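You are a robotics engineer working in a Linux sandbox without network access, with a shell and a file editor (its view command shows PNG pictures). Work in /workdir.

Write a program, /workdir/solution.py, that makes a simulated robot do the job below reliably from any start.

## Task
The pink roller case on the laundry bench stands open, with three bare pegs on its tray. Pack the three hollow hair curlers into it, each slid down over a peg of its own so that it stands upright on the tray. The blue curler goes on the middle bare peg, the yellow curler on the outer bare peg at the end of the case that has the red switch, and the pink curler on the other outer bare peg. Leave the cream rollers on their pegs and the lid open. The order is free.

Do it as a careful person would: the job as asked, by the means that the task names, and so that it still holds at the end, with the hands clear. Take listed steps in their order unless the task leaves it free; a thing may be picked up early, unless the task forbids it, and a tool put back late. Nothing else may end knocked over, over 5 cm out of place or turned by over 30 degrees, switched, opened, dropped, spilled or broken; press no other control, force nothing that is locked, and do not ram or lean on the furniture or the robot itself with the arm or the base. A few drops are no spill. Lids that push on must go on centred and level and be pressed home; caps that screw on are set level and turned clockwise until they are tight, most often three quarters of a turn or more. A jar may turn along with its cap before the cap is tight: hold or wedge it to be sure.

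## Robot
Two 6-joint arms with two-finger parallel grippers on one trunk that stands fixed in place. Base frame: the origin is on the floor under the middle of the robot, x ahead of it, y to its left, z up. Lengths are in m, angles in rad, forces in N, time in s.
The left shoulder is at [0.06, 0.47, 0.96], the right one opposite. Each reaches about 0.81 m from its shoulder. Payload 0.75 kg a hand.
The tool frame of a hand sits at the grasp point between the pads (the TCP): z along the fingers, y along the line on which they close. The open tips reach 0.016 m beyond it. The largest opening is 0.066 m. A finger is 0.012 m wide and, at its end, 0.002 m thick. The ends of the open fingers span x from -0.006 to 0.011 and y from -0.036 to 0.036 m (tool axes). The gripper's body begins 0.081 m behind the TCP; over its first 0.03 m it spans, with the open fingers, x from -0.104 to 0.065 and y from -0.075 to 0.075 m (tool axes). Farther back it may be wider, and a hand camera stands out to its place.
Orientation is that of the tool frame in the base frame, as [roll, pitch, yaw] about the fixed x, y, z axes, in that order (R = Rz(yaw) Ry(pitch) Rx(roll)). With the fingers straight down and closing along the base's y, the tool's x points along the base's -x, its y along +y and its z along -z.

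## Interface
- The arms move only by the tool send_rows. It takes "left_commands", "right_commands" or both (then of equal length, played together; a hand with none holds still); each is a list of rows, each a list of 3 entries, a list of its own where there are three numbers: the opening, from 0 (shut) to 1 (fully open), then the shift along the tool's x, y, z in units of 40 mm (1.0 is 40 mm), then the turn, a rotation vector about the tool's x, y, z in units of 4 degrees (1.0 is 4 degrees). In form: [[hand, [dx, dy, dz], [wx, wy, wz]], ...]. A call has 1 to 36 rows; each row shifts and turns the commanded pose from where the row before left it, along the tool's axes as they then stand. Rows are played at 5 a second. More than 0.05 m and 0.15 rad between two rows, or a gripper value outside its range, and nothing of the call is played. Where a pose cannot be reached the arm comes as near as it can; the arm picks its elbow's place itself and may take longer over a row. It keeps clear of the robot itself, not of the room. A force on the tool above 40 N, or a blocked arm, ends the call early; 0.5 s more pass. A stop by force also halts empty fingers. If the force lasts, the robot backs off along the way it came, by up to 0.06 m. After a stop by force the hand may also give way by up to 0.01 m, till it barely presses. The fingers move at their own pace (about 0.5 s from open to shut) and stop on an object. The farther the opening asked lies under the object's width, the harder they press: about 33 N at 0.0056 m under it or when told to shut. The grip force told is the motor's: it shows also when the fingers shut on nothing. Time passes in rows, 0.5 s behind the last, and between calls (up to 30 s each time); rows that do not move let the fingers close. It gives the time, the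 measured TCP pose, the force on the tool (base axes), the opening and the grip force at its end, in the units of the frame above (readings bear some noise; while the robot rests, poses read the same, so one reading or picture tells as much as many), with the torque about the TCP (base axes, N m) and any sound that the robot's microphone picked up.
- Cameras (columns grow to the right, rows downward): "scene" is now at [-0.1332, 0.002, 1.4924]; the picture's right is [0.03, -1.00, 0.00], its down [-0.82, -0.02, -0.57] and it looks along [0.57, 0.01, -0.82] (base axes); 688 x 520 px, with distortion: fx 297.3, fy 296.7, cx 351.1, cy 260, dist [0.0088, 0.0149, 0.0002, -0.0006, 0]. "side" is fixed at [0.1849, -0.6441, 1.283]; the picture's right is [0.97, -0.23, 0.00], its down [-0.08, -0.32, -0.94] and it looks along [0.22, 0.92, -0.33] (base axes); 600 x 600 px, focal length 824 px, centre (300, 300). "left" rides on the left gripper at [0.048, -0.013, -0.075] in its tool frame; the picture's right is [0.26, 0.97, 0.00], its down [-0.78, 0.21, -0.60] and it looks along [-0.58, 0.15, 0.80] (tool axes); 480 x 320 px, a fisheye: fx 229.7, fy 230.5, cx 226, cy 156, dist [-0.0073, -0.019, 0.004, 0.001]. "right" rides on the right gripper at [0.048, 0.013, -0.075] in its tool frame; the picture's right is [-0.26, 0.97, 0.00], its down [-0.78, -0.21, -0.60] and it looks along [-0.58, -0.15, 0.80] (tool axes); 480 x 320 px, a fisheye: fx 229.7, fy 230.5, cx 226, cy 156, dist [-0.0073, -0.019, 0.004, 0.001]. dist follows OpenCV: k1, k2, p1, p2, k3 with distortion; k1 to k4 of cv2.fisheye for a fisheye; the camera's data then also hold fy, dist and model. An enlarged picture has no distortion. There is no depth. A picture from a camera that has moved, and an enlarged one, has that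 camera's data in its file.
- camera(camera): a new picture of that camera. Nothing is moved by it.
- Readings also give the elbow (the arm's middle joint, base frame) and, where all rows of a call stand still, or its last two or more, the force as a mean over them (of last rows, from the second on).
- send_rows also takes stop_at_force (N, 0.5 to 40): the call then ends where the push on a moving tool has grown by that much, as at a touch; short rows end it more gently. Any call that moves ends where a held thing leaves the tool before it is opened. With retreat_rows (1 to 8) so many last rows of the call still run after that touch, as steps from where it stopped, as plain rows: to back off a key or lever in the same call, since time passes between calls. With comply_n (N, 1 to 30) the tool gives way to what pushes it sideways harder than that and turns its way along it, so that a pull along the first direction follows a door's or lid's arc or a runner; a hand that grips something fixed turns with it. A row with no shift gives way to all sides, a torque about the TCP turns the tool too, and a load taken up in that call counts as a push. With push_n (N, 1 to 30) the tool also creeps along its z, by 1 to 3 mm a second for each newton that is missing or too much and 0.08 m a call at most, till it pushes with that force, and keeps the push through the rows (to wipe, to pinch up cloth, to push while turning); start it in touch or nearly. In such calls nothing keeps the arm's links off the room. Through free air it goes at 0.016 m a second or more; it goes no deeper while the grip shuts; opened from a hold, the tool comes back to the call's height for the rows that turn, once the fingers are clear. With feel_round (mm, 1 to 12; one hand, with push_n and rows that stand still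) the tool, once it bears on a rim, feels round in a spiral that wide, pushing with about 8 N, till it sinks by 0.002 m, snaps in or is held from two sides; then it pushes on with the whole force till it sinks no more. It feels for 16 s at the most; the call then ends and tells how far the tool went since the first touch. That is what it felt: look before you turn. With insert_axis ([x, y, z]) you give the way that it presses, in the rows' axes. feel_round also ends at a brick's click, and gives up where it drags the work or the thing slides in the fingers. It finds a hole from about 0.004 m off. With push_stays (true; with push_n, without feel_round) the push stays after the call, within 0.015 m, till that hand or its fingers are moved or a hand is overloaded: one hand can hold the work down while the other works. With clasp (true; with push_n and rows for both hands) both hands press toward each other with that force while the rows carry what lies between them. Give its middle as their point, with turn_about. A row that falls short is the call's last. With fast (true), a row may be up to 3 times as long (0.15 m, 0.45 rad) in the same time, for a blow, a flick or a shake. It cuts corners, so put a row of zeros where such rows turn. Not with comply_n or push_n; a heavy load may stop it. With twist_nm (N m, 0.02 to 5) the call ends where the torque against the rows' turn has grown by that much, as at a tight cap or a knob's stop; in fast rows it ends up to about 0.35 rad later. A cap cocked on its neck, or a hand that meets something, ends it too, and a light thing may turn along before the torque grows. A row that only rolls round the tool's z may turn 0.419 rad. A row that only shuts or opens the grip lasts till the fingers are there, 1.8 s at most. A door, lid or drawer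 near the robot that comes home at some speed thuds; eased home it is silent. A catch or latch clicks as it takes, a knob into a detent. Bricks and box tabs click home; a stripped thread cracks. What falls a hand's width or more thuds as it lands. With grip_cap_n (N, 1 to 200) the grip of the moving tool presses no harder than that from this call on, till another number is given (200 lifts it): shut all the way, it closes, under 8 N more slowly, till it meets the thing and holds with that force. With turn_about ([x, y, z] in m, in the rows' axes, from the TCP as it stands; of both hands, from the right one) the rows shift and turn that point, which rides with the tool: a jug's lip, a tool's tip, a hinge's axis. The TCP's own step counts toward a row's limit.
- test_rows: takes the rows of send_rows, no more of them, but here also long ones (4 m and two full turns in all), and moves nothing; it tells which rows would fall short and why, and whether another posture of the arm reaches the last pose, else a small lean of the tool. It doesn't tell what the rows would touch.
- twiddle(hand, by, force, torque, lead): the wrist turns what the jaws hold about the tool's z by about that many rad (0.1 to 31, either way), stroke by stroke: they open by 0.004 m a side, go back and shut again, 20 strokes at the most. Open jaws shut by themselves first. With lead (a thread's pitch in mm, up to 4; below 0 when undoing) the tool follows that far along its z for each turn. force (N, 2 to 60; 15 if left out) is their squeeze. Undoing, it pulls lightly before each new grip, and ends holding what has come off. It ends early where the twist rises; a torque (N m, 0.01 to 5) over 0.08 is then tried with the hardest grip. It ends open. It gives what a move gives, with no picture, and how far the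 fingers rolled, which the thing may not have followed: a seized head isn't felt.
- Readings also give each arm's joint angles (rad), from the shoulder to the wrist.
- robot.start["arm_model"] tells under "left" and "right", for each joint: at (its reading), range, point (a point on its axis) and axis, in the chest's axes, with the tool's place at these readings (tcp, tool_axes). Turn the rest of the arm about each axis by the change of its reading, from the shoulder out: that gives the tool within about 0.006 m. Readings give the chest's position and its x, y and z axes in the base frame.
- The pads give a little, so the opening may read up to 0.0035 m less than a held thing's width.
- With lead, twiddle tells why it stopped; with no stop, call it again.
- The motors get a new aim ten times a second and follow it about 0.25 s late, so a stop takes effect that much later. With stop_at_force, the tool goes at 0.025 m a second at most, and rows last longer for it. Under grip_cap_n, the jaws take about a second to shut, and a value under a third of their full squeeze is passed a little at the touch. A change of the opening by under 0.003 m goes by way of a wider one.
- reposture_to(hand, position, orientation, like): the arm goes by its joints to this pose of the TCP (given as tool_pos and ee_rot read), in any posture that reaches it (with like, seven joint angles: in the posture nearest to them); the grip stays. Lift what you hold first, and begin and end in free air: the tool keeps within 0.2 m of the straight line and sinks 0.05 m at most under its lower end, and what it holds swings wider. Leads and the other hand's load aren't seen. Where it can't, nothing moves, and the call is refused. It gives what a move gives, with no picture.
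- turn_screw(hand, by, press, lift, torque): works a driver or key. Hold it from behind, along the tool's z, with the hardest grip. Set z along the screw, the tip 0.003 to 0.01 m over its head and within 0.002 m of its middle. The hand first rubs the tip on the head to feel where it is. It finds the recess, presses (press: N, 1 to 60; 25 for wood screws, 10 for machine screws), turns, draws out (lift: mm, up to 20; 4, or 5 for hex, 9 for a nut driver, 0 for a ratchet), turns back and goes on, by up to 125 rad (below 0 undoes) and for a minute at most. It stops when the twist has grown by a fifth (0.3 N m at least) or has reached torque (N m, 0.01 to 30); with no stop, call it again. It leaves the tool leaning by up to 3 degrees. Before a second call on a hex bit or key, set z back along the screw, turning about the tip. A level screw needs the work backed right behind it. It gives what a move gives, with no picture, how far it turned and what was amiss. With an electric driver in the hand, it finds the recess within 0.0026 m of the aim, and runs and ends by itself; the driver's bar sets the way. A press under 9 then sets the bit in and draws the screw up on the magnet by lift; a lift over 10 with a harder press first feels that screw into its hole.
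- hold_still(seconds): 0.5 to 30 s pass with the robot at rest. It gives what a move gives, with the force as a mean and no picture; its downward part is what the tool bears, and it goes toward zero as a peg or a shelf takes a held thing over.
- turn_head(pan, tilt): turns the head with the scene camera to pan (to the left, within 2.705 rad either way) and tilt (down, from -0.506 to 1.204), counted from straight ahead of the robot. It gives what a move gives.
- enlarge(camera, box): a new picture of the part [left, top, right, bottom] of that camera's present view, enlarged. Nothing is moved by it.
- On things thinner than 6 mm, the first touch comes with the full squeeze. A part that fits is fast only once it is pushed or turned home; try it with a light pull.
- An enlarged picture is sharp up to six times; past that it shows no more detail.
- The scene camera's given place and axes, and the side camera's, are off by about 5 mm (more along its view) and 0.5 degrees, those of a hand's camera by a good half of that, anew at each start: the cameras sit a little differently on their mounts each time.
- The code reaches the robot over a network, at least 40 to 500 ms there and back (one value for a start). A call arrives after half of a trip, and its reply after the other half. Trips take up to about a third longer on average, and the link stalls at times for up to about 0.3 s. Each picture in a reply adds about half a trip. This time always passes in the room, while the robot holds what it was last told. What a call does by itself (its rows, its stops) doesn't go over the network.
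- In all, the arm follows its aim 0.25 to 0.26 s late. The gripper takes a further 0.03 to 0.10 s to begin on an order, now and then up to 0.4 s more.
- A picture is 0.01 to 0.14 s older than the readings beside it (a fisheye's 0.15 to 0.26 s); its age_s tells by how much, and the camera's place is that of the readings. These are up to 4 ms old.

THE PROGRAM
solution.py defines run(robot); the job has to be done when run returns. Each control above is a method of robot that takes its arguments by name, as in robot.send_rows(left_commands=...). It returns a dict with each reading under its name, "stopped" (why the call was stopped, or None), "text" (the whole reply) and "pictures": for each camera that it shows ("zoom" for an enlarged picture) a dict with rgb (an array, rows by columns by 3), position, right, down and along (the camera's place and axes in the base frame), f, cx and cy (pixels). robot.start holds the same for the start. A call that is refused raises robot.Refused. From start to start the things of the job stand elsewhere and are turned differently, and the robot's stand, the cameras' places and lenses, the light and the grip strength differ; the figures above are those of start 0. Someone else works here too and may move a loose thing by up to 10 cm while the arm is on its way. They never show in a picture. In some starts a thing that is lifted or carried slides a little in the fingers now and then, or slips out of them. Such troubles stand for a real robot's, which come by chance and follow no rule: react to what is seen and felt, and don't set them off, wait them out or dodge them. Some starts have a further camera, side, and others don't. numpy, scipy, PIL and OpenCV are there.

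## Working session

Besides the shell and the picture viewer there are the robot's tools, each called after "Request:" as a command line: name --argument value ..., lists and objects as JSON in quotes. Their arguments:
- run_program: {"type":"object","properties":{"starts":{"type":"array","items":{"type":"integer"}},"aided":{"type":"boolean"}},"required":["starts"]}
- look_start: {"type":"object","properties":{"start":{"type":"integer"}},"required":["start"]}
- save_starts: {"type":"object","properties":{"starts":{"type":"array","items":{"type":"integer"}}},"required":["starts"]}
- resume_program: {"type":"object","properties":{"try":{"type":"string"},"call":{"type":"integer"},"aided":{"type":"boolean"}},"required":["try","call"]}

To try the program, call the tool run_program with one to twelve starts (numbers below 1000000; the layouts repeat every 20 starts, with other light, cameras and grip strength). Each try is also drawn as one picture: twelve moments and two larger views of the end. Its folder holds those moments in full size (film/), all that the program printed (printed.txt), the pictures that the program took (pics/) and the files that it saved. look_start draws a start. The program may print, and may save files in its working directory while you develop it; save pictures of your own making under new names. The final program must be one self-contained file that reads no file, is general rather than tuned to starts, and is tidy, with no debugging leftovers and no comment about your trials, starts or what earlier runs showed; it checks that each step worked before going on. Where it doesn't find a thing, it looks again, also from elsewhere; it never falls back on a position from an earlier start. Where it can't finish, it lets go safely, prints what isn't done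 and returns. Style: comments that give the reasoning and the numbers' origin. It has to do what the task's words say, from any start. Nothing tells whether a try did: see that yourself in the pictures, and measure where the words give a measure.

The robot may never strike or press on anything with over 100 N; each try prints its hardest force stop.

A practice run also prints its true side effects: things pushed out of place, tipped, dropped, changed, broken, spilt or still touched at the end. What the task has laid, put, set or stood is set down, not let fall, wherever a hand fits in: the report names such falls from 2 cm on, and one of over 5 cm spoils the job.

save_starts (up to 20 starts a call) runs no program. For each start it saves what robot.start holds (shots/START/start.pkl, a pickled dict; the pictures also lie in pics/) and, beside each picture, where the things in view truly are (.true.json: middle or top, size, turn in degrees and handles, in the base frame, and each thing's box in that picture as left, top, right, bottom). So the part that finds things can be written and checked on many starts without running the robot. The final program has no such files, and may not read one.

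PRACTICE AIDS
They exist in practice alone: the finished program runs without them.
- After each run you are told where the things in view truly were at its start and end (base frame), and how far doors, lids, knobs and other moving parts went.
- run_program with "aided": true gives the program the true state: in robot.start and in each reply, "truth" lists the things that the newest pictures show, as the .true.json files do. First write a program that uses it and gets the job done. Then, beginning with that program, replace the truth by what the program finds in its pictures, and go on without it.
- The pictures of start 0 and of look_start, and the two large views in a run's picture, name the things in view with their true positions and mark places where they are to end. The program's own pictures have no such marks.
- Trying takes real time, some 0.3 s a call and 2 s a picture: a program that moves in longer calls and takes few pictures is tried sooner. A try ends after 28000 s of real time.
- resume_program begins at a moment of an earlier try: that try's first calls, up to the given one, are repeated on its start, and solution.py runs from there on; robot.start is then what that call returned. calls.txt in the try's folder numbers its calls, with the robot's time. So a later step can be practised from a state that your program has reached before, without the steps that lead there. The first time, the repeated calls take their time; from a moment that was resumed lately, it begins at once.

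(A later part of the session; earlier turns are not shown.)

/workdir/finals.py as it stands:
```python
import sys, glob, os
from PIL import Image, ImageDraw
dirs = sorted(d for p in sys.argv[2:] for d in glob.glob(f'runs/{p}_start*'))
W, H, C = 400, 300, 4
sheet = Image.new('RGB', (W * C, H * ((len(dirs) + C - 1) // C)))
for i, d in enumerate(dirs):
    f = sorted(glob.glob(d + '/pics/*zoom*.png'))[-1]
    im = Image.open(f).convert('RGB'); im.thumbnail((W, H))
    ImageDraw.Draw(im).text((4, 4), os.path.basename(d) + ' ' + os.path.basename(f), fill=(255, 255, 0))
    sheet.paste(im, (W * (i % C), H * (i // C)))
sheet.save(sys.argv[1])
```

View /workdir/v/f14.png

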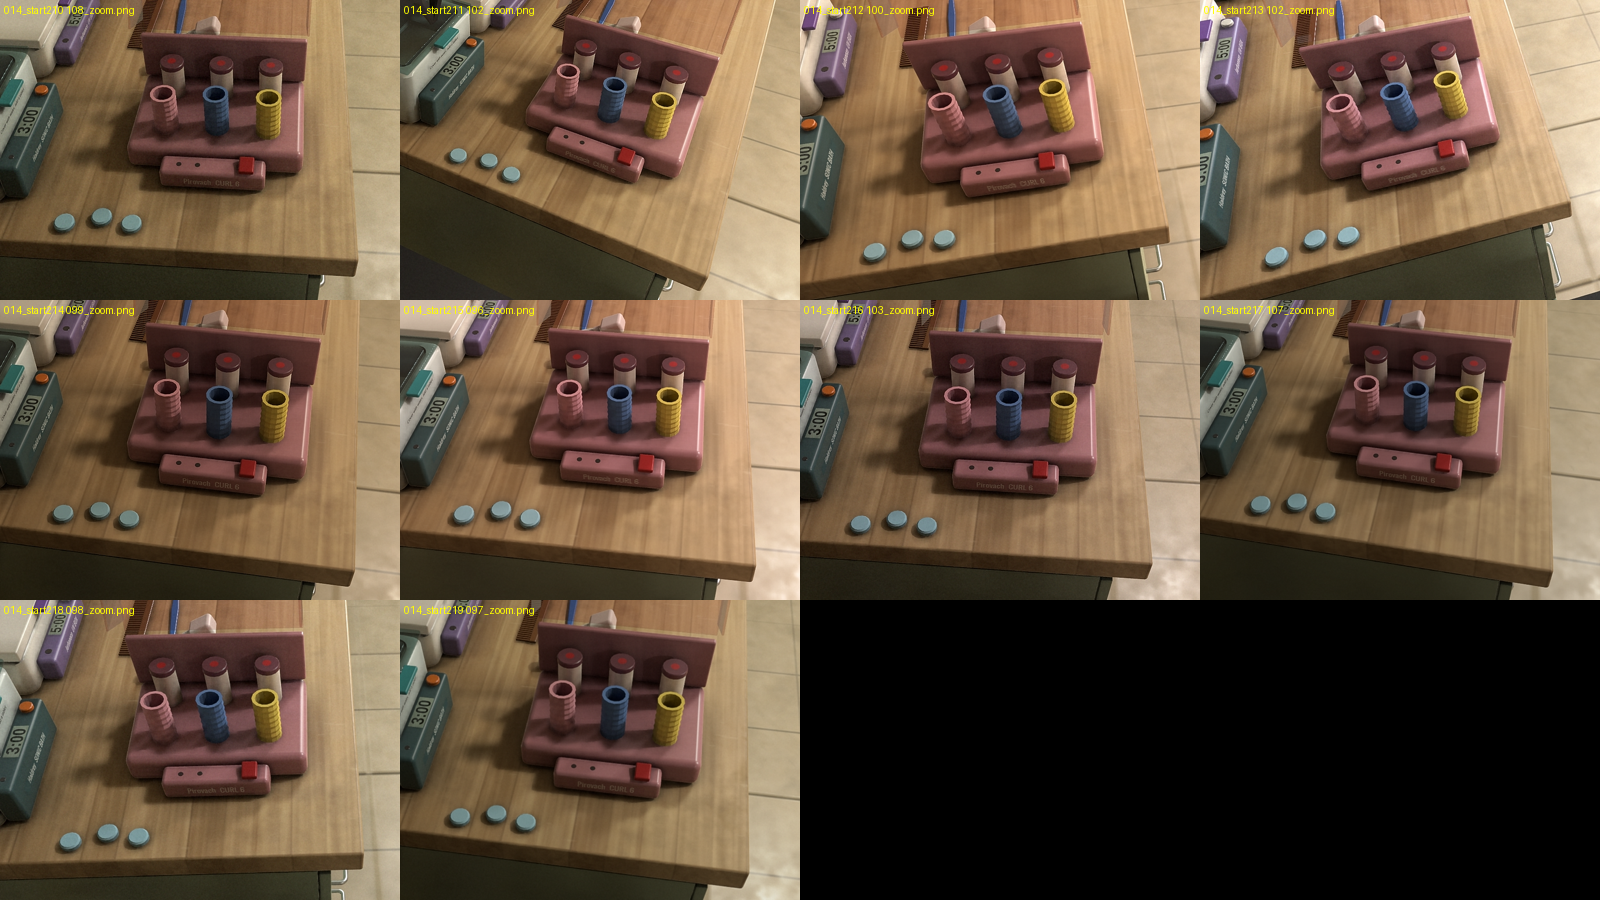

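Request:
run_program --starts '[4723,18349,52612,97181,130457,264390,378206,451874,593535,677968,812047,954219]'

```text
start 4723: the program ran to its end; ended at 147 s after 77 calls; force stops 0; side effects: none; picture: runs/015_start4723/film.png
truly, at the start (base frame, m): hair curler middle [0.355, 0.059, 0.891], turned -154.0 degrees; front left roller peg top [0.474, 0.16, 0.9], turned -90.0 degrees; hair curler middle [0.45, -0.062, 0.891], turned 19.0 degrees; front middle roller peg top [0.474, 0.09, 0.9], turned -90.0 degrees; hair curler middle [0.391, -0.078, 0.891], turned -169.0 degrees; front right roller peg top [0.474, 0.02, 0.9], turned -90.0 degrees; ultrasonic cleaning tablet middle [0.332, 0.185, 0.864], turned -180.0 degrees; roller set switch middle [0.414, 0.045, 0.894], turned to -0.0 degrees (shut 0.0, open 20.0); ultrasonic cleaning tablet middle [0.34, 0.225, 0.864], turned -180.0 degrees; ultrasonic cleaning tablet middle [0.328, 0.27, 0.864], turned -180.0 degrees; heated roller set middle [0.494, 0.09, 0.917], turned -90.0 degrees; heated roller middle [0.546, 0.09, 0.929], turned -90.0 degrees; heated roller middle [0.546, 0.16, 0.929], turned -90.0 degrees; heated roller middle [0.546, 0.02, 0.929], turned -90.0 degrees; roller set lid middle [0.618, 0.09, 1.077], turned to 115.0 degrees (shut 0.0, open 115.0); ultrasonic cleaner start button middle [0.51, 0.344, 0.923], slid to -0.0 (shut 0.0, open 0.003)
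truly, at the end (base frame, m): hair curler middle [0.478, 0.157, 0.931], turned -159.0 degrees; front left roller peg top [0.474, 0.16, 0.9], turned -90.0 degrees; hair curler middle [0.475, 0.088, 0.931], turned 49.0 degrees; front middle roller peg top [0.474, 0.09, 0.9], turned -90.0 degrees; hair curler middle [0.475, 0.021, 0.931], turned -169.0 degrees; front right roller peg top [0.474, 0.02, 0.9], turned -90.0 degrees; ultrasonic cleaner lid middle [0.45, 0.428, 0.97], turned to -0.0 degrees (shut 0.0, open 105.0); ultrasonic cleaner middle [0.45, 0.415, 0.912], turned 0.0 degrees; ultrasonic cleaner start button middle [0.51, 0.344, 0.923], slid to -0.0 (shut 0.0, open 0.003); ultrasonic cleaning tablet middle [0.328, 0.27, 0.864], turned -180.0 degrees; ultrasonic cleaning tablet middle [0.34, 0.225, 0.864], turned -180.0 degrees; ultrasonic cleaning tablet middle [0.332, 0.185, 0.864], turned -180.0 degrees; heated roller middle [0.546, 0.16, 0.929], turned -90.0 degrees; ultrasonic cleaner plug middle [0.41, 0.687, 1.0], turned 0.0 degrees; ultrasonic cleaner cord middle [0.418, 0.615, 0.885]; heated roller middle [0.546, 0.09, 0.929], turned -90.0 degrees
truly, parts that move: roller set switch turns from 0 (shut) to 20 (open) degrees: -0 at the start, -0 to -0 on the way, -0 at the end; roller set lid turns from 0 (shut) to 115 (open) degrees: 115 at the start, 115 to 115 on the way, 115 at the end; ultrasonic cleaner start button slides from 0 (shut) to 3 (open) mm: -0 at the start, -0 to -0 on the way, -0 at the end; ultrasonic cleaner lid turns from 0 (shut) to 105 (open) degrees: -0 at the start, -0 to -0 on the way, -0 at the end; peg drawer slides from 0 (shut) to 320 (open) mm: 0 at the start, 0 to 0 on the way, 0 at the end
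The blue curler stands on its peg.
The yellow curler stands on its peg.
The pink curler stands on its peg.

start 18349: the program ran to its end; ended at 149 s after 76 calls; force stops 0; side effects: none; picture: runs/015_start18349/film.png
truly, at the start (base frame, m): hair curler middle [0.414, 0.017, 0.891], turned 84.0 degrees; front left roller peg top [0.524, 0.16, 0.9], turned -90.0 degrees; hair curler middle [0.478, -0.076, 0.891], turned -102.0 degrees; front middle roller peg top [0.524, 0.09, 0.9], turned -90.0 degrees; hair curler middle [0.411, -0.049, 0.891], turned -115.0 degrees; front right roller peg top [0.524, 0.02, 0.9], turned -90.0 degrees; ultrasonic cleaning tablet middle [0.382, 0.185, 0.864], turned -180.0 degrees; ultrasonic cleaning tablet middle [0.39, 0.225, 0.864], turned -180.0 degrees; ultrasonic cleaning tablet middle [0.378, 0.27, 0.864], turned -180.0 degrees; roller set switch middle [0.464, 0.045, 0.894], turned to -0.0 degrees (shut 0.0, open 20.0); heated roller set middle [0.544, 0.09, 0.917], turned -90.0 degrees; heated roller middle [0.596, 0.09, 0.929], turned -90.0 degrees; heated roller middle [0.596, 0.16, 0.929], turned -90.0 degrees; heated roller middle [0.596, 0.02, 0.929], turned -90.0 degrees; ultrasonic cleaner lid middle [0.5, 0.428, 0.97], turned to -0.0 degrees (shut 0.0, open 105.0); ultrasonic cleaner start button middle [0.56, 0.344, 0.923], slid to -0.0 (shut 0.0, open 0.003)
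truly, at the end (base frame, m): hair curler middle [0.525, 0.16, 0.931], turned 79.0 degrees; front left roller peg top [0.524, 0.16, 0.9], turned -90.0 degrees; hair curler middle [0.525, 0.091, 0.931], turned -124.0 degrees; front middle roller peg top [0.524, 0.09, 0.9], turned -90.0 degrees; hair curler middle [0.526, 0.021, 0.931], turned -132.0 degrees; front right roller peg top [0.524, 0.02, 0.9], turned -90.0 degrees; ultrasonic cleaner lid middle [0.5, 0.428, 0.97], turned to -0.0 degrees (shut 0.0, open 105.0); ultrasonic cleaning tablet middle [0.378, 0.27, 0.864], turned -180.0 degrees; ultrasonic cleaner middle [0.5, 0.415, 0.912], turned 0.0 degrees; ultrasonic cleaning tablet middle [0.39, 0.225, 0.864], turned -180.0 degrees; ultrasonic cleaner start button middle [0.56, 0.344, 0.923], slid to -0.0 (shut 0.0, open 0.003); ultrasonic cleaning tablet middle [0.382, 0.185, 0.864], turned -180.0 degrees; ultrasonic cleaner plug middle [0.46, 0.687, 1.0], turned 0.0 degrees; ultrasonic cleaner cord middle [0.468, 0.615, 0.885]; heated roller middle [0.596, 0.16, 0.929], turned -90.0 degrees; roller set switch middle [0.464, 0.045, 0.894], turned to -0.0 degrees (shut 0.0, open 20.0)
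truly, parts that move: roller set switch turns from 0 (shut) to 20 (open) degrees: -0 at the start, -0 to -0 on the way, -0 at the end; ultrasonic cleaner lid turns from 0 (shut) to 105 (open) degrees: -0 at the start, -0 to -0 on the way, -0 at the end; ultrasonic cleaner start button slides from 0 (shut) to 3 (open) mm: -0 at the start, -0 to -0 on the way, -0 at the end; roller set lid turns from 0 (shut) to 115 (open) degrees: 115 at the start, 115 to 115 on the way, 115 at the end; peg drawer slides from 0 (shut) to 320 (open) mm: 0 at the start, 0 to 0 on the way, 0 at the end
The blue curler stands on its peg.
The yellow curler stands on its peg.
The pink curler stands on its peg.

start 52612: the program ran to its end; ended at 155 s after 79 calls; force stops 0; side effects: none; picture: runs/015_start52612/film.png
truly, at the start (base frame, m): hair curler middle [0.411, 0.053, 0.891], turned 85.0 degrees; front left roller peg top [0.524, 0.21, 0.9], turned -90.0 degrees; hair curler middle [0.481, -0.027, 0.891], turned -150.0 degrees; front middle roller peg top [0.524, 0.14, 0.9], turned -90.0 degrees; hair curler middle [0.414, 0.001, 0.891], turned -170.0 degrees; front right roller peg top [0.524, 0.07, 0.9], turned -90.0 degrees; ultrasonic cleaning tablet middle [0.382, 0.235, 0.864], turned -180.0 degrees; ultrasonic cleaning tablet middle [0.39, 0.275, 0.864], turned -180.0 degrees; roller set switch middle [0.464, 0.095, 0.894], turned to -0.0 degrees (shut 0.0, open 20.0); ultrasonic cleaning tablet middle [0.378, 0.32, 0.864], turned -180.0 degrees; heated roller set middle [0.544, 0.14, 0.917], turned -90.0 degrees; heated roller middle [0.596, 0.14, 0.929], turned -90.0 degrees; heated roller middle [0.596, 0.21, 0.929], turned -90.0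 degrees; heated roller middle [0.596, 0.07, 0.929], turned -90.0 degrees; roller set lid middle [0.668, 0.14, 1.077], turned to 115.0 degrees (shut 0.0, open 115.0); ultrasonic cleaner start button middle [0.56, 0.394, 0.923], slid to -0.0 (shut 0.0, open 0.003)
truly, at the end (base frame, m): hair curler middle [0.524, 0.21, 0.931], turned 105.0 degrees; front left roller peg top [0.524, 0.21, 0.9], turned -90.0 degrees; hair curler middle [0.526, 0.141, 0.931], turned -120.0 degrees; front middle roller peg top [0.524, 0.14, 0.9], turned -90.0 degrees; hair curler middle [0.524, 0.07, 0.931], turned -159.0 degrees; front right roller peg top [0.524, 0.07, 0.9], turned -90.0 degrees; ultrasonic cleaner lid middle [0.5, 0.478, 0.97], turned to -0.0 degrees (shut 0.0, open 105.0); ultrasonic cleaning tablet middle [0.378, 0.32, 0.864], turned -180.0 degrees; ultrasonic cleaning tablet middle [0.39, 0.275, 0.864], turned -180.0 degrees; ultrasonic cleaning tablet middle [0.382, 0.235, 0.864], turned -180.0 degrees; ultrasonic cleaner middle [0.5, 0.465, 0.912], turned 0.0 degrees; ultrasonic cleaner start button middle [0.56, 0.394, 0.923], slid to -0.0 (shut 0.0, open 0.003); heated roller middle [0.596, 0.21, 0.929], turned -90.0 degrees; roller set switch middle [0.464, 0.095, 0.894], turned to -0.0 degrees (shut 0.0, open 20.0); heated roller middle [0.596, 0.14, 0.929], turned -90.0 degrees; heated roller set middle [0.544, 0.14, 0.917], turned -90.0 degrees
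truly, parts that move: roller set switch turns from 0 (shut) to 20 (open) degrees: -0 at the start, -0 to -0 on the way, -0 at the end; roller set lid turns from 0 (shut) to 115 (open) degrees: 115 at the start, 115 to 115 on the way, 115 at the end; ultrasonic cleaner start button slides from 0 (shut) to 3 (open) mm: -0 at the start, -0 to -0 on the way, -0 at the end; ultrasonic cleaner lid turns from 0 (shut) to 105 (open) degrees: -0 at the start, -0 to -0 on the way, -0 at the end; peg drawer slides from 0 (shut) to 320 (open) mm: 0 at the start, 0 to 0 on the way, 0 at the end
The blue curler stands on its peg.
The yellow curler stands on its peg.
The pink curler stands on its peg.

start 97181: the program ran to its end; ended at 156 s after 79 calls; force stops 0; side effects: none; picture: runs/015_start97181/film.png
truly, at the start (base frame, m): hair curler middle [0.356, -0.015, 0.891], turned -173.0 degrees; front left roller peg top [0.474, 0.16, 0.9], turned -90.0 degrees; hair curler middle [0.429, -0.059, 0.891], turned -8.0 degrees; front middle roller peg top [0.474, 0.09, 0.9], turned -90.0 degrees; hair curler middle [0.35, -0.06, 0.891], turned -180.0 degrees; front right roller peg top [0.474, 0.02, 0.9], turned -90.0 degrees; ultrasonic cleaning tablet middle [0.332, 0.185, 0.864], turned -180.0 degrees; ultrasonic cleaning tablet middle [0.34, 0.225, 0.864], turned -180.0 degrees; roller set switch middle [0.414, 0.045, 0.894], turned to -0.0 degrees (shut 0.0, open 20.0); ultrasonic cleaning tablet middle [0.328, 0.27, 0.864], turned -180.0 degrees; heated roller middle [0.546, 0.16, 0.929], turned -90.0 degrees; heated roller middle [0.546, 0.09, 0.929], turned -90.0 degrees; heated roller set middle [0.494, 0.09, 0.917], turned -90.0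 degrees; roller set lid middle [0.618, 0.09, 1.077], turned to 115.0 degrees (shut 0.0, open 115.0); heated roller middle [0.546, 0.02, 0.929], turned -90.0 degrees; ultrasonic cleaner start button middle [0.51, 0.344, 0.923], slid to -0.0 (shut 0.0, open 0.003)
truly, at the end (base frame, m): hair curler middle [0.474, 0.156, 0.931], turned -162.0 degrees; front left roller peg top [0.474, 0.16, 0.9], turned -90.0 degrees; hair curler middle [0.476, 0.092, 0.931], turned -38.0 degrees; front middle roller peg top [0.474, 0.09, 0.9], turned -90.0 degrees; hair curler middle [0.475, 0.019, 0.931], turned 150.0 degrees; front right roller peg top [0.474, 0.02, 0.9], turned -90.0 degrees; ultrasonic cleaner lid middle [0.45, 0.428, 0.97], turned to -0.0 degrees (shut 0.0, open 105.0); ultrasonic cleaner middle [0.45, 0.415, 0.912], turned 0.0 degrees; ultrasonic cleaner start button middle [0.51, 0.344, 0.923], slid to -0.0 (shut 0.0, open 0.003); ultrasonic cleaning tablet middle [0.328, 0.27, 0.864], turned -180.0 degrees; ultrasonic cleaning tablet middle [0.34, 0.225, 0.864], turned -180.0 degrees; ultrasonic cleaning tablet middle [0.332, 0.185, 0.864], turned -180.0 degrees; heated roller middle [0.546, 0.16, 0.929], turned -90.0 degrees; ultrasonic cleaner plug middle [0.41, 0.687, 1.0], turned 0.0 degrees; ultrasonic cleaner cord middle [0.418, 0.615, 0.885]; heated roller middle [0.546, 0.09, 0.929], turned -90.0 degrees
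truly, parts that move: roller set switch turns from 0 (shut) to 20 (open) degrees: -0 at the start, -0 to -0 on the way, -0 at the end; roller set lid turns from 0 (shut) to 115 (open) degrees: 115 at the start, 115 to 115 on the way, 115 at the end; ultrasonic cleaner start button slides from 0 (shut) to 3 (open) mm: -0 at the start, -0 to -0 on the way, -0 at the end; ultrasonic cleaner lid turns from 0 (shut) to 105 (open) degrees: -0 at the start, -0 to -0 on the way, -0 at the end; peg drawer slides from 0 (shut) to 320 (open) mm: 0 at the start, 0 to 0 on the way, 0 at the end
The blue curler stands on its peg.
The yellow curler stands on its peg.
The pink curler stands on its peg.

start 130457: the program ran to its end; ended at 168 s after 86 calls; force stops 0; side effects: none; picture: runs/015_start130457/film.png
truly, at the start (base frame, m): hair curler middle [0.36, 0.009, 0.891], turned -4.0 degrees; front left roller peg top [0.474, 0.16, 0.9], turned -90.0 degrees; hair curler middle [0.455, -0.072, 0.891], turned -104.0 degrees; front middle roller peg top [0.474, 0.09, 0.9], turned -90.0 degrees; hair curler middle [0.359, -0.053, 0.891], turned -126.0 degrees; front right roller peg top [0.474, 0.02, 0.9], turned -90.0 degrees; ultrasonic cleaning tablet middle [0.332, 0.185, 0.864], turned 180.0 degrees; roller set switch middle [0.414, 0.045, 0.894], turned to -0.0 degrees (shut 0.0, open 20.0); ultrasonic cleaning tablet middle [0.34, 0.225, 0.864], turned 180.0 degrees; ultrasonic cleaning tablet middle [0.328, 0.27, 0.864], turned 180.0 degrees; heated roller set middle [0.494, 0.09, 0.917], turned -90.0 degrees; heated roller middle [0.546, 0.09, 0.929], turned -90.0 degrees; heated roller middle [0.546, 0.16, 0.929], turned -90.0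 degrees; heated roller middle [0.546, 0.02, 0.929], turned -90.0 degrees; roller set lid middle [0.618, 0.09, 1.077], turned to 115.0 degrees (shut 0.0, open 115.0); ultrasonic cleaner start button middle [0.51, 0.344, 0.923], slid to -0.0 (shut 0.0, open 0.003)
truly, at the end (base frame, m): hair curler middle [0.475, 0.159, 0.931], turned -23.0 degrees; front left roller peg top [0.474, 0.16, 0.9], turned -90.0 degrees; hair curler middle [0.476, 0.093, 0.931], turned -135.0 degrees; front middle roller peg top [0.474, 0.09, 0.9], turned -90.0 degrees; hair curler middle [0.475, 0.02, 0.931], turned -135.0 degrees; front right roller peg top [0.474, 0.02, 0.9], turned -90.0 degrees; ultrasonic cleaner lid middle [0.45, 0.428, 0.97], turned to -0.0 degrees (shut 0.0, open 105.0); ultrasonic cleaner middle [0.45, 0.415, 0.912], turned 0.0 degrees; ultrasonic cleaner start button middle [0.51, 0.344, 0.923], slid to -0.0 (shut 0.0, open 0.003); ultrasonic cleaning tablet middle [0.328, 0.27, 0.864], turned 180.0 degrees; ultrasonic cleaning tablet middle [0.34, 0.225, 0.864], turned 180.0 degrees; ultrasonic cleaning tablet middle [0.332, 0.185, 0.864], turned 180.0 degrees; ultrasonic cleaner plug middle [0.41, 0.687, 1.0], turned 0.0 degrees; heated roller middle [0.546, 0.16, 0.929], turned -90.0 degrees; ultrasonic cleaner cord middle [0.418, 0.615, 0.885]; heated roller middle [0.546, 0.09, 0.929], turned -90.0 degrees
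truly, parts that move: roller set switch turns from 0 (shut) to 20 (open) degrees: -0 at the start, -0 to -0 on the way, -0 at the end; roller set lid turns from 0 (shut) to 115 (open) degrees: 115 at the start, 115 to 115 on the way, 115 at the end; ultrasonic cleaner start button slides from 0 (shut) to 3 (open) mm: -0 at the start, -0 to -0 on the way, -0 at the end; ultrasonic cleaner lid turns from 0 (shut) to 105 (open) degrees: -0 at the start, -0 to -0 on the way, -0 at the end; peg drawer slides from 0 (shut) to 320 (open) mm: 0 at the start, 0 to 0 on the way, 0 at the end
The blue curler stands on its peg.
The yellow curler stands on its peg.
The pink curler stands on its peg.

start 264390: the program ran to its end; ended at 142 s after 75 calls; force stops 0; side effects: none; picture: runs/015_start264390/film.png
truly, at the start (base frame, m): hair curler middle [0.345, 0.0, 0.891], turned 67.0 degrees; front left roller peg top [0.474, 0.16, 0.9], turned -90.0 degrees; hair curler middle [0.41, -0.069, 0.891], turned -58.0 degrees; front middle roller peg top [0.474, 0.09, 0.9], turned -90.0 degrees; hair curler middle [0.35, -0.06, 0.891], turned 180.0 degrees; front right roller peg top [0.474, 0.02, 0.9], turned -90.0 degrees; ultrasonic cleaning tablet middle [0.332, 0.185, 0.864], turned 180.0 degrees; roller set switch middle [0.414, 0.045, 0.894], turned to -0.0 degrees (shut 0.0, open 20.0); ultrasonic cleaning tablet middle [0.34, 0.225, 0.864], turned 180.0 degrees; ultrasonic cleaning tablet middle [0.328, 0.27, 0.864], turned 180.0 degrees; heated roller middle [0.546, 0.02, 0.929], turned -90.0 degrees; heated roller set middle [0.494, 0.09, 0.917], turned -90.0 degrees; heated roller middle [0.546, 0.09, 0.929], turned -90.0 degrees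; heated roller middle [0.546, 0.16, 0.929], turned -90.0 degrees; roller set lid middle [0.618, 0.09, 1.077], turned to 115.0 degrees (shut 0.0, open 115.0); ultrasonic cleaner start button middle [0.51, 0.344, 0.923], slid to -0.0 (shut 0.0, open 0.003)
truly, at the end (base frame, m): hair curler middle [0.474, 0.158, 0.931], turned 77.0 degrees; front left roller peg top [0.474, 0.16, 0.9], turned -90.0 degrees; hair curler middle [0.476, 0.091, 0.931], turned -14.0 degrees; front middle roller peg top [0.474, 0.09, 0.9], turned -90.0 degrees; hair curler middle [0.475, 0.021, 0.931], turned -180.0 degrees; front right roller peg top [0.474, 0.02, 0.9], turned -90.0 degrees; ultrasonic cleaner lid middle [0.45, 0.428, 0.97], turned to -0.0 degrees (shut 0.0, open 105.0); ultrasonic cleaner middle [0.45, 0.415, 0.912], turned 0.0 degrees; ultrasonic cleaner start button middle [0.51, 0.344, 0.923], slid to -0.0 (shut 0.0, open 0.003); ultrasonic cleaning tablet middle [0.328, 0.27, 0.864], turned 180.0 degrees; ultrasonic cleaning tablet middle [0.34, 0.225, 0.864], turned 180.0 degrees; ultrasonic cleaning tablet middle [0.332, 0.185, 0.864], turned 180.0 degrees; ultrasonic cleaner plug middle [0.41, 0.687, 1.0], turned 0.0 degrees; heated roller middle [0.546, 0.16, 0.929], turned -90.0 degrees; ultrasonic cleaner cord middle [0.418, 0.615, 0.885]; heated roller middle [0.546, 0.09, 0.929], turned -90.0 degrees
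truly, parts that move: roller set switch turns from 0 (shut) to 20 (open) degrees: -0 at the start, -0 to -0 on the way, -0 at the end; roller set lid turns from 0 (shut) to 115 (open) degrees: 115 at the start, 115 to 115 on the way, 115 at the end; ultrasonic cleaner start button slides from 0 (shut) to 3 (open) mm: -0 at the start, -0 to -0 on the way, -0 at the end; ultrasonic cleaner lid turns from 0 (shut) to 105 (open) degrees: -0 at the start, -0 to -0 on the way, -0 at the end; peg drawer slides from 0 (shut) to 320 (open) mm: 0 at the start, 0 to 0 on the way, 0 at the end
The blue curler stands on its peg.
The yellow curler stands on its peg.
The pink curler stands on its peg.

start 378206: the program ran to its end; ended at 167 s after 82 calls; force stops 0; side effects: none; picture: runs/015_start378206/film.png
truly, at the start (base frame, m): hair curler middle [0.352, 0.057, 0.891], turned 87.0 degrees; front left roller peg top [0.474, 0.16, 0.9], turned -90.0 degrees; hair curler middle [0.409, -0.067, 0.891], turned 9.0 degrees; front middle roller peg top [0.474, 0.09, 0.9], turned -90.0 degrees; hair curler middle [0.358, -0.055, 0.891], turned 171.0 degrees; front right roller peg top [0.474, 0.02, 0.9], turned -90.0 degrees; ultrasonic cleaning tablet middle [0.332, 0.185, 0.864], turned -180.0 degrees; ultrasonic cleaning tablet middle [0.34, 0.225, 0.864], turned -180.0 degrees; ultrasonic cleaning tablet middle [0.328, 0.27, 0.864], turned -180.0 degrees; roller set switch middle [0.414, 0.045, 0.894], turned to -0.0 degrees (shut 0.0, open 20.0); heated roller middle [0.546, 0.16, 0.929], turned -90.0 degrees; heated roller middle [0.546, 0.09, 0.929], turned -90.0 degrees; heated roller set middle [0.494, 0.09, 0.917], turned -90.0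 degrees; roller set lid middle [0.618, 0.09, 1.077], turned to 115.0 degrees (shut 0.0, open 115.0); ultrasonic cleaner start button middle [0.51, 0.344, 0.923], slid to -0.0 (shut 0.0, open 0.003); ultrasonic cleaner lid middle [0.45, 0.428, 0.97], turned to -0.0 degrees (shut 0.0, open 105.0)
truly, at the end (base frame, m): hair curler middle [0.475, 0.159, 0.931], turned 77.0 degrees; front left roller peg top [0.474, 0.16, 0.9], turned -90.0 degrees; hair curler middle [0.475, 0.09, 0.931], turned 15.0 degrees; front middle roller peg top [0.474, 0.09, 0.9], turned -90.0 degrees; hair curler middle [0.475, 0.021, 0.931], turned 140.0 degrees; front right roller peg top [0.474, 0.02, 0.9], turned -90.0 degrees; ultrasonic cleaner lid middle [0.45, 0.428, 0.97], turned to -0.0 degrees (shut 0.0, open 105.0); ultrasonic cleaner middle [0.45, 0.415, 0.912], turned 0.0 degrees; ultrasonic cleaner start button middle [0.51, 0.344, 0.923], slid to -0.0 (shut 0.0, open 0.003); ultrasonic cleaning tablet middle [0.328, 0.27, 0.864], turned -180.0 degrees; ultrasonic cleaning tablet middle [0.34, 0.225, 0.864], turned -180.0 degrees; ultrasonic cleaning tablet middle [0.332, 0.185, 0.864], turned -180.0 degrees; ultrasonic cleaner plug middle [0.41, 0.687, 1.0], turned 0.0 degrees; heated roller middle [0.546, 0.16, 0.929], turned -90.0 degrees; ultrasonic cleaner cord middle [0.418, 0.615, 0.885]; heated roller middle [0.546, 0.09, 0.929], turned -90.0 degrees
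truly, parts that move: roller set switch turns from 0 (shut) to 20 (open) degrees: -0 at the start, -0 to -0 on the way, -0 at the end; roller set lid turns from 0 (shut) to 115 (open) degrees: 115 at the start, 115 to 115 on the way, 115 at the end; ultrasonic cleaner start button slides from 0 (shut) to 3 (open) mm: -0 at the start, -0 to -0 on the way, -0 at the end; ultrasonic cleaner lid turns from 0 (shut) to 105 (open) degrees: -0 at the start, -0 to -0 on the way, -0 at the end; peg drawer slides from 0 (shut) to 320 (open) mm: 0 at the start, 0 to 0 on the way, 0 at the end
The blue curler stands on its peg.
The yellow curler stands on its peg.
The pink curler stands on its peg.

start 451874: the program ran to its end; ended at 149 s after 79 calls; force stops 0; side effects: none; picture: runs/015_start451874/film.png
truly, at the start (base frame, m): hair curler middle [0.352, 0.058, 0.891], turned 125.0 degrees; front left roller peg top [0.474, 0.16, 0.9], turned -90.0 degrees; hair curler middle [0.456, -0.066, 0.891], turned -116.0 degrees; front middle roller peg top [0.474, 0.09, 0.9], turned -90.0 degrees; hair curler middle [0.342, -0.077, 0.891], turned 99.0 degrees; front right roller peg top [0.474, 0.02, 0.9], turned -90.0 degrees; ultrasonic cleaning tablet middle [0.332, 0.185, 0.864], turned 180.0 degrees; roller set switch middle [0.414, 0.045, 0.894], turned to -0.0 degrees (shut 0.0, open 20.0); ultrasonic cleaning tablet middle [0.34, 0.225, 0.864], turned 180.0 degrees; ultrasonic cleaning tablet middle [0.328, 0.27, 0.864], turned 180.0 degrees; heated roller set middle [0.494, 0.09, 0.917], turned -90.0 degrees; heated roller middle [0.546, 0.09, 0.929], turned -90.0 degrees; heated roller middle [0.546, 0.16, 0.929], turned -90.0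 degrees; heated roller middle [0.546, 0.02, 0.929], turned -90.0 degrees; roller set lid middle [0.618, 0.09, 1.077], turned to 115.0 degrees (shut 0.0, open 115.0); ultrasonic cleaner start button middle [0.51, 0.344, 0.923], slid to -0.0 (shut 0.0, open 0.003)
truly, at the end (base frame, m): hair curler middle [0.474, 0.159, 0.931], turned 116.0 degrees; front left roller peg top [0.474, 0.16, 0.9], turned -90.0 degrees; hair curler middle [0.474, 0.09, 0.931], turned -134.0 degrees; front middle roller peg top [0.474, 0.09, 0.9], turned -90.0 degrees; hair curler middle [0.475, 0.02, 0.931], turned 111.0 degrees; front right roller peg top [0.474, 0.02, 0.9], turned -90.0 degrees; ultrasonic cleaner lid middle [0.45, 0.428, 0.97], turned to -0.0 degrees (shut 0.0, open 105.0); ultrasonic cleaner middle [0.45, 0.415, 0.912], turned 0.0 degrees; ultrasonic cleaner start button middle [0.51, 0.344, 0.923], slid to -0.0 (shut 0.0, open 0.003); ultrasonic cleaning tablet middle [0.328, 0.27, 0.864], turned 180.0 degrees; ultrasonic cleaning tablet middle [0.34, 0.225, 0.864], turned 180.0 degrees; ultrasonic cleaning tablet middle [0.332, 0.185, 0.864], turned 180.0 degrees; heated roller middle [0.546, 0.16, 0.929], turned -90.0 degrees; ultrasonic cleaner plug middle [0.41, 0.687, 1.0], turned 0.0 degrees; ultrasonic cleaner cord middle [0.418, 0.615, 0.885]; heated roller middle [0.546, 0.09, 0.929], turned -90.0 degrees
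truly, parts that move: roller set switch turns from 0 (shut) to 20 (open) degrees: -0 at the start, -0 to -0 on the way, -0 at the end; roller set lid turns from 0 (shut) to 115 (open) degrees: 115 at the start, 115 to 115 on the way, 115 at the end; ultrasonic cleaner start button slides from 0 (shut) to 3 (open) mm: -0 at the start, -0 to -0 on the way, -0 at the end; ultrasonic cleaner lid turns from 0 (shut) to 105 (open) degrees: -0 at the start, -0 to -0 on the way, -0 at the end; peg drawer slides from 0 (shut) to 320 (open) mm: 0 at the start, 0 to 0 on the way, 0 at the end
The blue curler stands on its peg.
The yellow curler stands on its peg.
The pink curler stands on its peg.

start 593535: the program ran to its end; ended at 156 s after 84 calls; force stops 0; side effects: none; picture: runs/015_start593535/film.png
truly, at the start (base frame, m): hair curler middle [0.362, 0.065, 0.891], turned 158.0 degrees; front left roller peg top [0.474, 0.16, 0.9], turned -90.0 degrees; hair curler middle [0.432, -0.071, 0.891], turned -124.0 degrees; front middle roller peg top [0.474, 0.09, 0.9], turned -90.0 degrees; hair curler middle [0.357, -0.02, 0.891], turned 76.0 degrees; front right roller peg top [0.474, 0.02, 0.9], turned -90.0 degrees; ultrasonic cleaning tablet middle [0.332, 0.185, 0.864], turned 180.0 degrees; ultrasonic cleaning tablet middle [0.34, 0.225, 0.864], turned 180.0 degrees; roller set switch middle [0.414, 0.045, 0.894], turned to -0.0 degrees (shut 0.0, open 20.0); ultrasonic cleaning tablet middle [0.328, 0.27, 0.864], turned 180.0 degrees; heated roller middle [0.546, 0.16, 0.929], turned -90.0 degrees; heated roller set middle [0.494, 0.09, 0.917], turned -90.0 degrees; heated roller middle [0.546, 0.09, 0.929], turned -90.0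 degrees; heated roller middle [0.546, 0.02, 0.929], turned -90.0 degrees; roller set lid middle [0.618, 0.09, 1.077], turned to 115.0 degrees (shut 0.0, open 115.0); ultrasonic cleaner start button middle [0.51, 0.344, 0.923], slid to -0.0 (shut 0.0, open 0.003)
truly, at the end (base frame, m): hair curler middle [0.474, 0.157, 0.931], turned 139.0 degrees; front left roller peg top [0.474, 0.16, 0.9], turned -90.0 degrees; hair curler middle [0.473, 0.089, 0.931], turned -135.0 degrees; front middle roller peg top [0.474, 0.09, 0.9], turned -90.0 degrees; hair curler middle [0.477, 0.02, 0.931], turned 47.0 degrees; front right roller peg top [0.474, 0.02, 0.9], turned -90.0 degrees; ultrasonic cleaner lid middle [0.45, 0.428, 0.97], turned to -0.0 degrees (shut 0.0, open 105.0); ultrasonic cleaner middle [0.45, 0.415, 0.912], turned 0.0 degrees; ultrasonic cleaner start button middle [0.51, 0.344, 0.923], slid to -0.0 (shut 0.0, open 0.003); ultrasonic cleaning tablet middle [0.328, 0.27, 0.864], turned 180.0 degrees; ultrasonic cleaning tablet middle [0.34, 0.225, 0.864], turned 180.0 degrees; ultrasonic cleaning tablet middle [0.332, 0.185, 0.864], turned 180.0 degrees; ultrasonic cleaner plug middle [0.41, 0.687, 1.0], turned 0.0 degrees; heated roller middle [0.546, 0.16, 0.929], turned -90.0 degrees; ultrasonic cleaner cord middle [0.418, 0.615, 0.885]; heated roller middle [0.546, 0.09, 0.929], turned -90.0 degrees
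truly, parts that move: roller set switch turns from 0 (shut) to 20 (open) degrees: -0 at the start, -0 to -0 on the way, -0 at the end; roller set lid turns from 0 (shut) to 115 (open) degrees: 115 at the start, 115 to 115 on the way, 115 at the end; ultrasonic cleaner start button slides from 0 (shut) to 3 (open) mm: -0 at the start, -0 to -0 on the way, -0 at the end; ultrasonic cleaner lid turns from 0 (shut) to 105 (open) degrees: -0 at the start, -0 to -0 on the way, -0 at the end
The blue curler stands on its peg.
The yellow curler stands on its peg.
The pink curler stands on its peg.

start 677968: the program ran to its end; ended at 147 s after 75 calls; force stops 0; side effects: none; picture: runs/015_start677968/film.png
truly, at the start (base frame, m): hair curler middle [0.345, 0.115, 0.891], turned 172.0 degrees; front left roller peg top [0.474, 0.21, 0.9], turned -90.0 degrees; hair curler middle [0.458, -0.029, 0.891], turned 166.0 degrees; front middle roller peg top [0.474, 0.14, 0.9], turned -90.0 degrees; hair curler middle [0.346, 0.031, 0.891], turned 70.0 degrees; front right roller peg top [0.474, 0.07, 0.9], turned -90.0 degrees; ultrasonic cleaning tablet middle [0.332, 0.235, 0.864], turned -180.0 degrees; roller set switch middle [0.414, 0.095, 0.894], turned to -0.0 degrees (shut 0.0, open 20.0); ultrasonic cleaning tablet middle [0.34, 0.275, 0.864], turned -180.0 degrees; ultrasonic cleaning tablet middle [0.328, 0.32, 0.864], turned -180.0 degrees; heated roller middle [0.546, 0.21, 0.929], turned -90.0 degrees; heated roller set middle [0.494, 0.14, 0.917], turned -90.0 degrees; heated roller middle [0.546, 0.14, 0.929], turned -90.0 degrees; heated roller middle [0.546, 0.07, 0.929], turned -90.0 degrees; roller set lid middle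 [0.618, 0.14, 1.077], turned to 115.0 degrees (shut 0.0, open 115.0); ultrasonic cleaner start button middle [0.51, 0.394, 0.923], slid to -0.0 (shut 0.0, open 0.003)
truly, at the end (base frame, m): hair curler middle [0.474, 0.21, 0.931], turned -178.0 degrees; front left roller peg top [0.474, 0.21, 0.9], turned -90.0 degrees; hair curler middle [0.474, 0.139, 0.931], turned -159.0 degrees; front middle roller peg top [0.474, 0.14, 0.9], turned -90.0 degrees; hair curler middle [0.476, 0.07, 0.931], turned 115.0 degrees; front right roller peg top [0.474, 0.07, 0.9], turned -90.0 degrees; ultrasonic cleaner lid middle [0.45, 0.478, 0.97], turned to -0.0 degrees (shut 0.0, open 105.0); ultrasonic cleaning tablet middle [0.328, 0.32, 0.864], turned -180.0 degrees; ultrasonic cleaner start button middle [0.51, 0.394, 0.923], slid to -0.0 (shut 0.0, open 0.003); ultrasonic cleaning tablet middle [0.34, 0.275, 0.864], turned -180.0 degrees; ultrasonic cleaner middle [0.45, 0.465, 0.912], turned 0.0 degrees; ultrasonic cleaning tablet middle [0.332, 0.235, 0.864], turned -180.0 degrees; heated roller middle [0.546, 0.21, 0.929], turned -90.0 degrees; roller set switch middle [0.414, 0.095, 0.894], turned to -0.0 degrees (shut 0.0, open 20.0); heated roller middle [0.546, 0.14, 0.929], turned -90.0 degrees; roller set lid middle [0.618, 0.14, 1.077], turned to 115.0 degrees (shut 0.0, open 115.0)
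truly, parts that move: roller set switch turns from 0 (shut) to 20 (open) degrees: -0 at the start, -0 to -0 on the way, -0 at the end; roller set lid turns from 0 (shut) to 115 (open) degrees: 115 at the start, 115 to 115 on the way, 115 at the end; ultrasonic cleaner start button slides from 0 (shut) to 3 (open) mm: -0 at the start, -0 to -0 on the way, -0 at the end; ultrasonic cleaner lid turns from 0 (shut) to 105 (open) degrees: -0 at the start, -0 to -0 on the way, -0 at the end; peg drawer slides from 0 (shut) to 320 (open) mm: 0 at the start, 0 to 0 on the way, 0 at the end
The blue curler stands on its peg.
The yellow curler stands on its peg.
The pink curler stands on its peg.

start 812047: the program ran to its end; ended at 166 s after 85 calls; force stops 0; side effects: none; picture: runs/015_start812047/film.png
truly, at the start (base frame, m): hair curler middle [0.346, -0.001, 0.891], turned 29.0 degrees; front left roller peg top [0.474, 0.11, 0.9], turned -90.0 degrees; hair curler middle [0.451, -0.114, 0.891], turned -25.0 degrees; front middle roller peg top [0.474, 0.04, 0.9], turned -90.0 degrees; hair curler middle [0.365, -0.084, 0.891], turned 161.0 degrees; front right roller peg top [0.474, -0.03, 0.9], turned -90.0 degrees; ultrasonic cleaning tablet middle [0.34, 0.175, 0.864], turned -180.0 degrees; ultrasonic cleaning tablet middle [0.332, 0.135, 0.864], turned -180.0 degrees; ultrasonic cleaning tablet middle [0.328, 0.22, 0.864], turned -180.0 degrees; roller set switch middle [0.414, -0.005, 0.894], turned to -0.0 degrees (shut 0.0, open 20.0); heated roller middle [0.546, 0.11, 0.929], turned -90.0 degrees; ultrasonic cleaner lid middle [0.45, 0.378, 0.97], turned to -0.0 degrees (shut 0.0, open 105.0); ultrasonic cleaner start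 button middle [0.51, 0.294, 0.923], slid to -0.0 (shut 0.0, open 0.003); heated roller middle [0.546, 0.04, 0.929], turned -90.0 degrees; heated roller set middle [0.494, 0.04, 0.917], turned -90.0 degrees; ultrasonic cleaner middle [0.45, 0.365, 0.912], turned 0.0 degrees
truly, at the end (base frame, m): hair curler middle [0.476, 0.109, 0.931], turned 22.0 degrees; front left roller peg top [0.474, 0.11, 0.9], turned -90.0 degrees; hair curler middle [0.475, 0.042, 0.931], turned -63.0 degrees; front middle roller peg top [0.474, 0.04, 0.9], turned -90.0 degrees; hair curler middle [0.476, -0.03, 0.931], turned 161.0 degrees; front right roller peg top [0.474, -0.03, 0.9], turned -90.0 degrees; ultrasonic cleaner lid middle [0.45, 0.378, 0.97], turned to -0.0 degrees (shut 0.0, open 105.0); ultrasonic cleaner middle [0.45, 0.365, 0.912], turned 0.0 degrees; ultrasonic cleaner start button middle [0.51, 0.294, 0.923], slid to -0.0 (shut 0.0, open 0.003); ultrasonic cleaning tablet middle [0.328, 0.22, 0.864], turned -180.0 degrees; ultrasonic cleaner plug middle [0.41, 0.637, 1.0], turned 0.0 degrees; ultrasonic cleaning tablet middle [0.34, 0.175, 0.864], turned -180.0 degrees; ultrasonic cleaner cord middle [0.418, 0.565, 0.885]; ultrasonic cleaning tablet middle [0.332, 0.135, 0.864], turned -180.0 degrees; heated roller middle [0.546, 0.11, 0.929], turned -90.0 degrees; lens cloth middle [0.587, 0.581, 0.863], its own corners [[0.647, 0.625, 0.864], [0.548, 0.637, 0.864], [0.528, 0.54, 0.864], [0.626, 0.528, 0.863]], 100% lying open
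truly, parts that move: roller set switch turns from 0 (shut) to 20 (open) degrees: -0 at the start, -0 to -0 on the way, -0 at the end; ultrasonic cleaner lid turns from 0 (shut) to 105 (open) degrees: -0 at the start, -0 to -0 on the way, -0 at the end; ultrasonic cleaner start button slides from 0 (shut) to 3 (open) mm: -0 at the start, -0 to -0 on the way, -0 at the end; roller set lid turns from 0 (shut) to 115 (open) degrees: 115 at the start, 115 to 115 on the way, 115 at the end; peg drawer slides from 0 (shut) to 320 (open) mm: 0 at the start, 0 to 0 on the way, 0 at the end
The blue curler stands on its peg.
The yellow curler stands on its peg.
The pink curler stands on its peg.

start 954219: the program ran to its end; ended at 168 s after 77 calls; force stops 0; side effects: none; picture: runs/015_start954219/film.png
truly, at the start (base frame, m): hair curler middle [0.348, 0.007, 0.891], turned 56.0 degrees; front left roller peg top [0.474, 0.11, 0.9], turned -90.0 degrees; hair curler middle [0.413, -0.117, 0.891], turned 170.0 degrees; front middle roller peg top [0.474, 0.04, 0.9], turned -90.0 degrees; hair curler middle [0.353, -0.088, 0.891], turned 178.0 degrees; front right roller peg top [0.474, -0.03, 0.9], turned -90.0 degrees; ultrasonic cleaning tablet middle [0.332, 0.135, 0.864], turned -180.0 degrees; ultrasonic cleaning tablet middle [0.34, 0.175, 0.864], turned -180.0 degrees; ultrasonic cleaning tablet middle [0.328, 0.22, 0.864], turned -180.0 degrees; roller set switch middle [0.414, -0.005, 0.894], turned to -0.0 degrees (shut 0.0, open 20.0); heated roller middle [0.546, 0.11, 0.929], turned -90.0 degrees; heated roller set middle [0.494, 0.04, 0.917], turned -90.0 degrees; heated roller middle [0.546, 0.04, 0.929], turned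 -90.0 degrees; heated roller middle [0.546, -0.03, 0.929], turned -90.0 degrees; ultrasonic cleaner start button middle [0.51, 0.294, 0.923], slid to -0.0 (shut 0.0, open 0.003); ultrasonic cleaner lid middle [0.45, 0.378, 0.97], turned to -0.0 degrees (shut 0.0, open 105.0)
truly, at the end (base frame, m): hair curler middle [0.474, 0.109, 0.931], turned 55.0 degrees; front left roller peg top [0.474, 0.11, 0.9], turned -90.0 degrees; hair curler middle [0.476, 0.042, 0.931], turned 107.0 degrees; front middle roller peg top [0.474, 0.04, 0.9], turned -90.0 degrees; hair curler middle [0.475, -0.029, 0.931], turned 165.0 degrees; front right roller peg top [0.474, -0.03, 0.9], turned -90.0 degrees; ultrasonic cleaner lid middle [0.45, 0.378, 0.97], turned to -0.0 degrees (shut 0.0, open 105.0); ultrasonic cleaner middle [0.45, 0.365, 0.912], turned 0.0 degrees; ultrasonic cleaner start button middle [0.51, 0.294, 0.923], slid to -0.0 (shut 0.0, open 0.003); ultrasonic cleaning tablet middle [0.328, 0.22, 0.864], turned -180.0 degrees; ultrasonic cleaner plug middle [0.41, 0.637, 1.0], turned 0.0 degrees; ultrasonic cleaning tablet middle [0.34, 0.175, 0.864], turned -180.0 degrees; ultrasonic cleaner cord middle [0.418, 0.565, 0.885]; ultrasonic cleaning tablet middle [0.332, 0.135, 0.864], turned -180.0 degrees; heated roller middle [0.546, 0.11, 0.929], turned -90.0 degrees; lens cloth middle [0.587, 0.581, 0.863], its own corners [[0.647, 0.625, 0.864], [0.548, 0.637, 0.864], [0.528, 0.54, 0.864], [0.626, 0.528, 0.863]], 100% lying open
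truly, parts that move: roller set switch turns from 0 (shut) to 20 (open) degrees: -0 at the start, -0 to -0 on the way, -0 at the end; ultrasonic cleaner start button slides from 0 (shut) to 3 (open) mm: -0 at the start, -0 to -0 on the way, -0 at the end; ultrasonic cleaner lid turns from 0 (shut) to 105 (open) degrees: -0 at the start, -0 to -0 on the way, -0 at the end; roller set lid turns from 0 (shut) to 115 (open) degrees: 115 at the start, 115 to 115 on the way, 115 at the end; peg drawer slides from 0 (shut) to 320 (open) mm: 0 at the start, 0 to 0 on the way, 0 at the end
The blue curler stands on its peg.
The yellow curler stands on its peg.
The pink curler stands on its peg.
```

View /workdir/runs/014_start212/film.png

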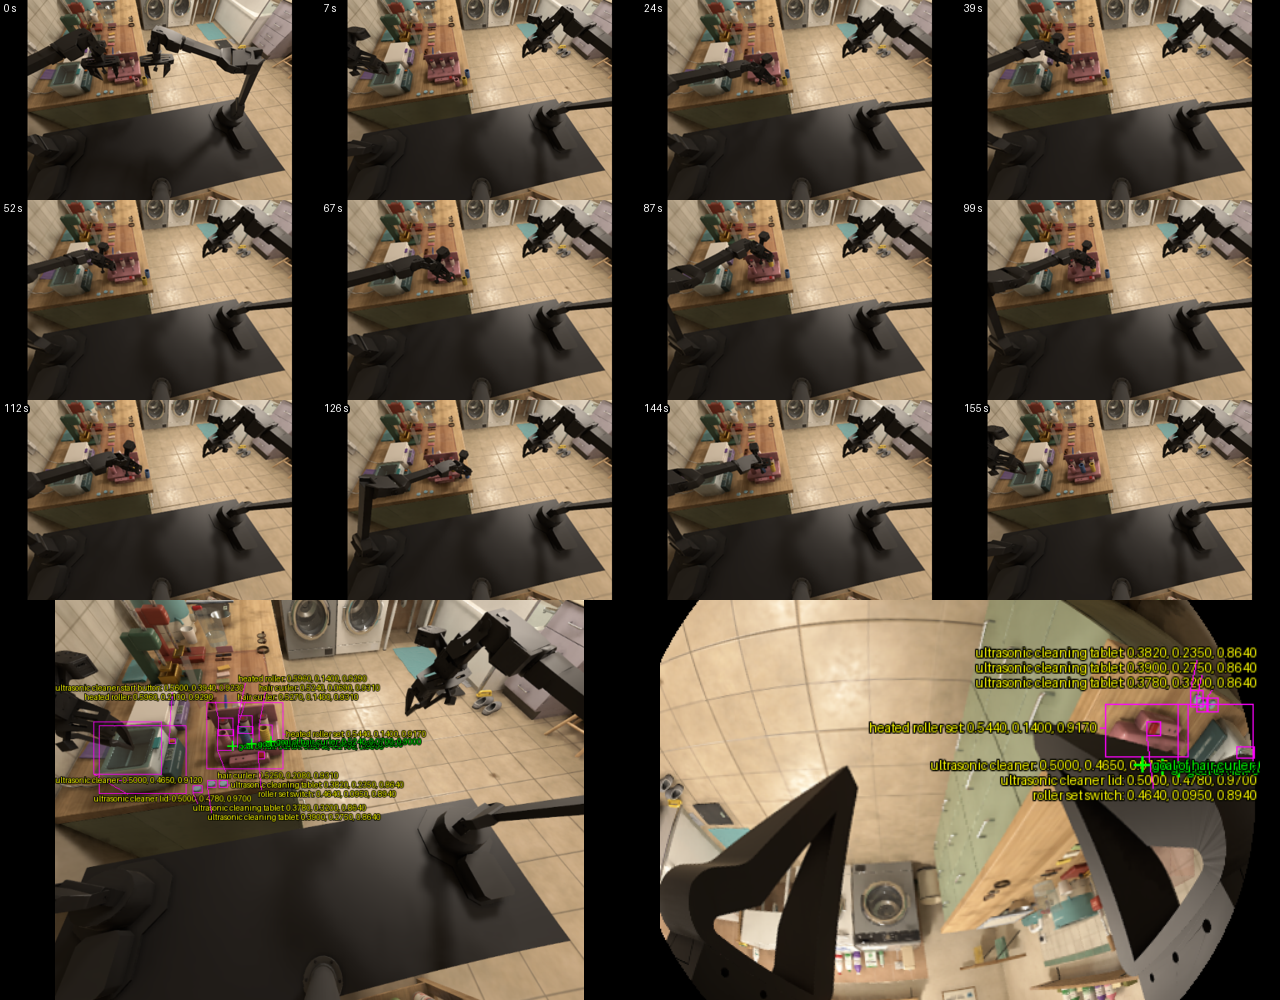

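```bash
cd /workdir && python3 finals.py v/f15.png 015 && cmp solution.py v/solution_clean_1.py && echo unchanged && cat runs/01[345]_start*/printed.txt | sort | uniq -c
```

```text
unchanged
     32 The blue curler stands on its peg.
     32 The pink curler stands on its peg.
     32 The yellow curler stands on its peg.
```

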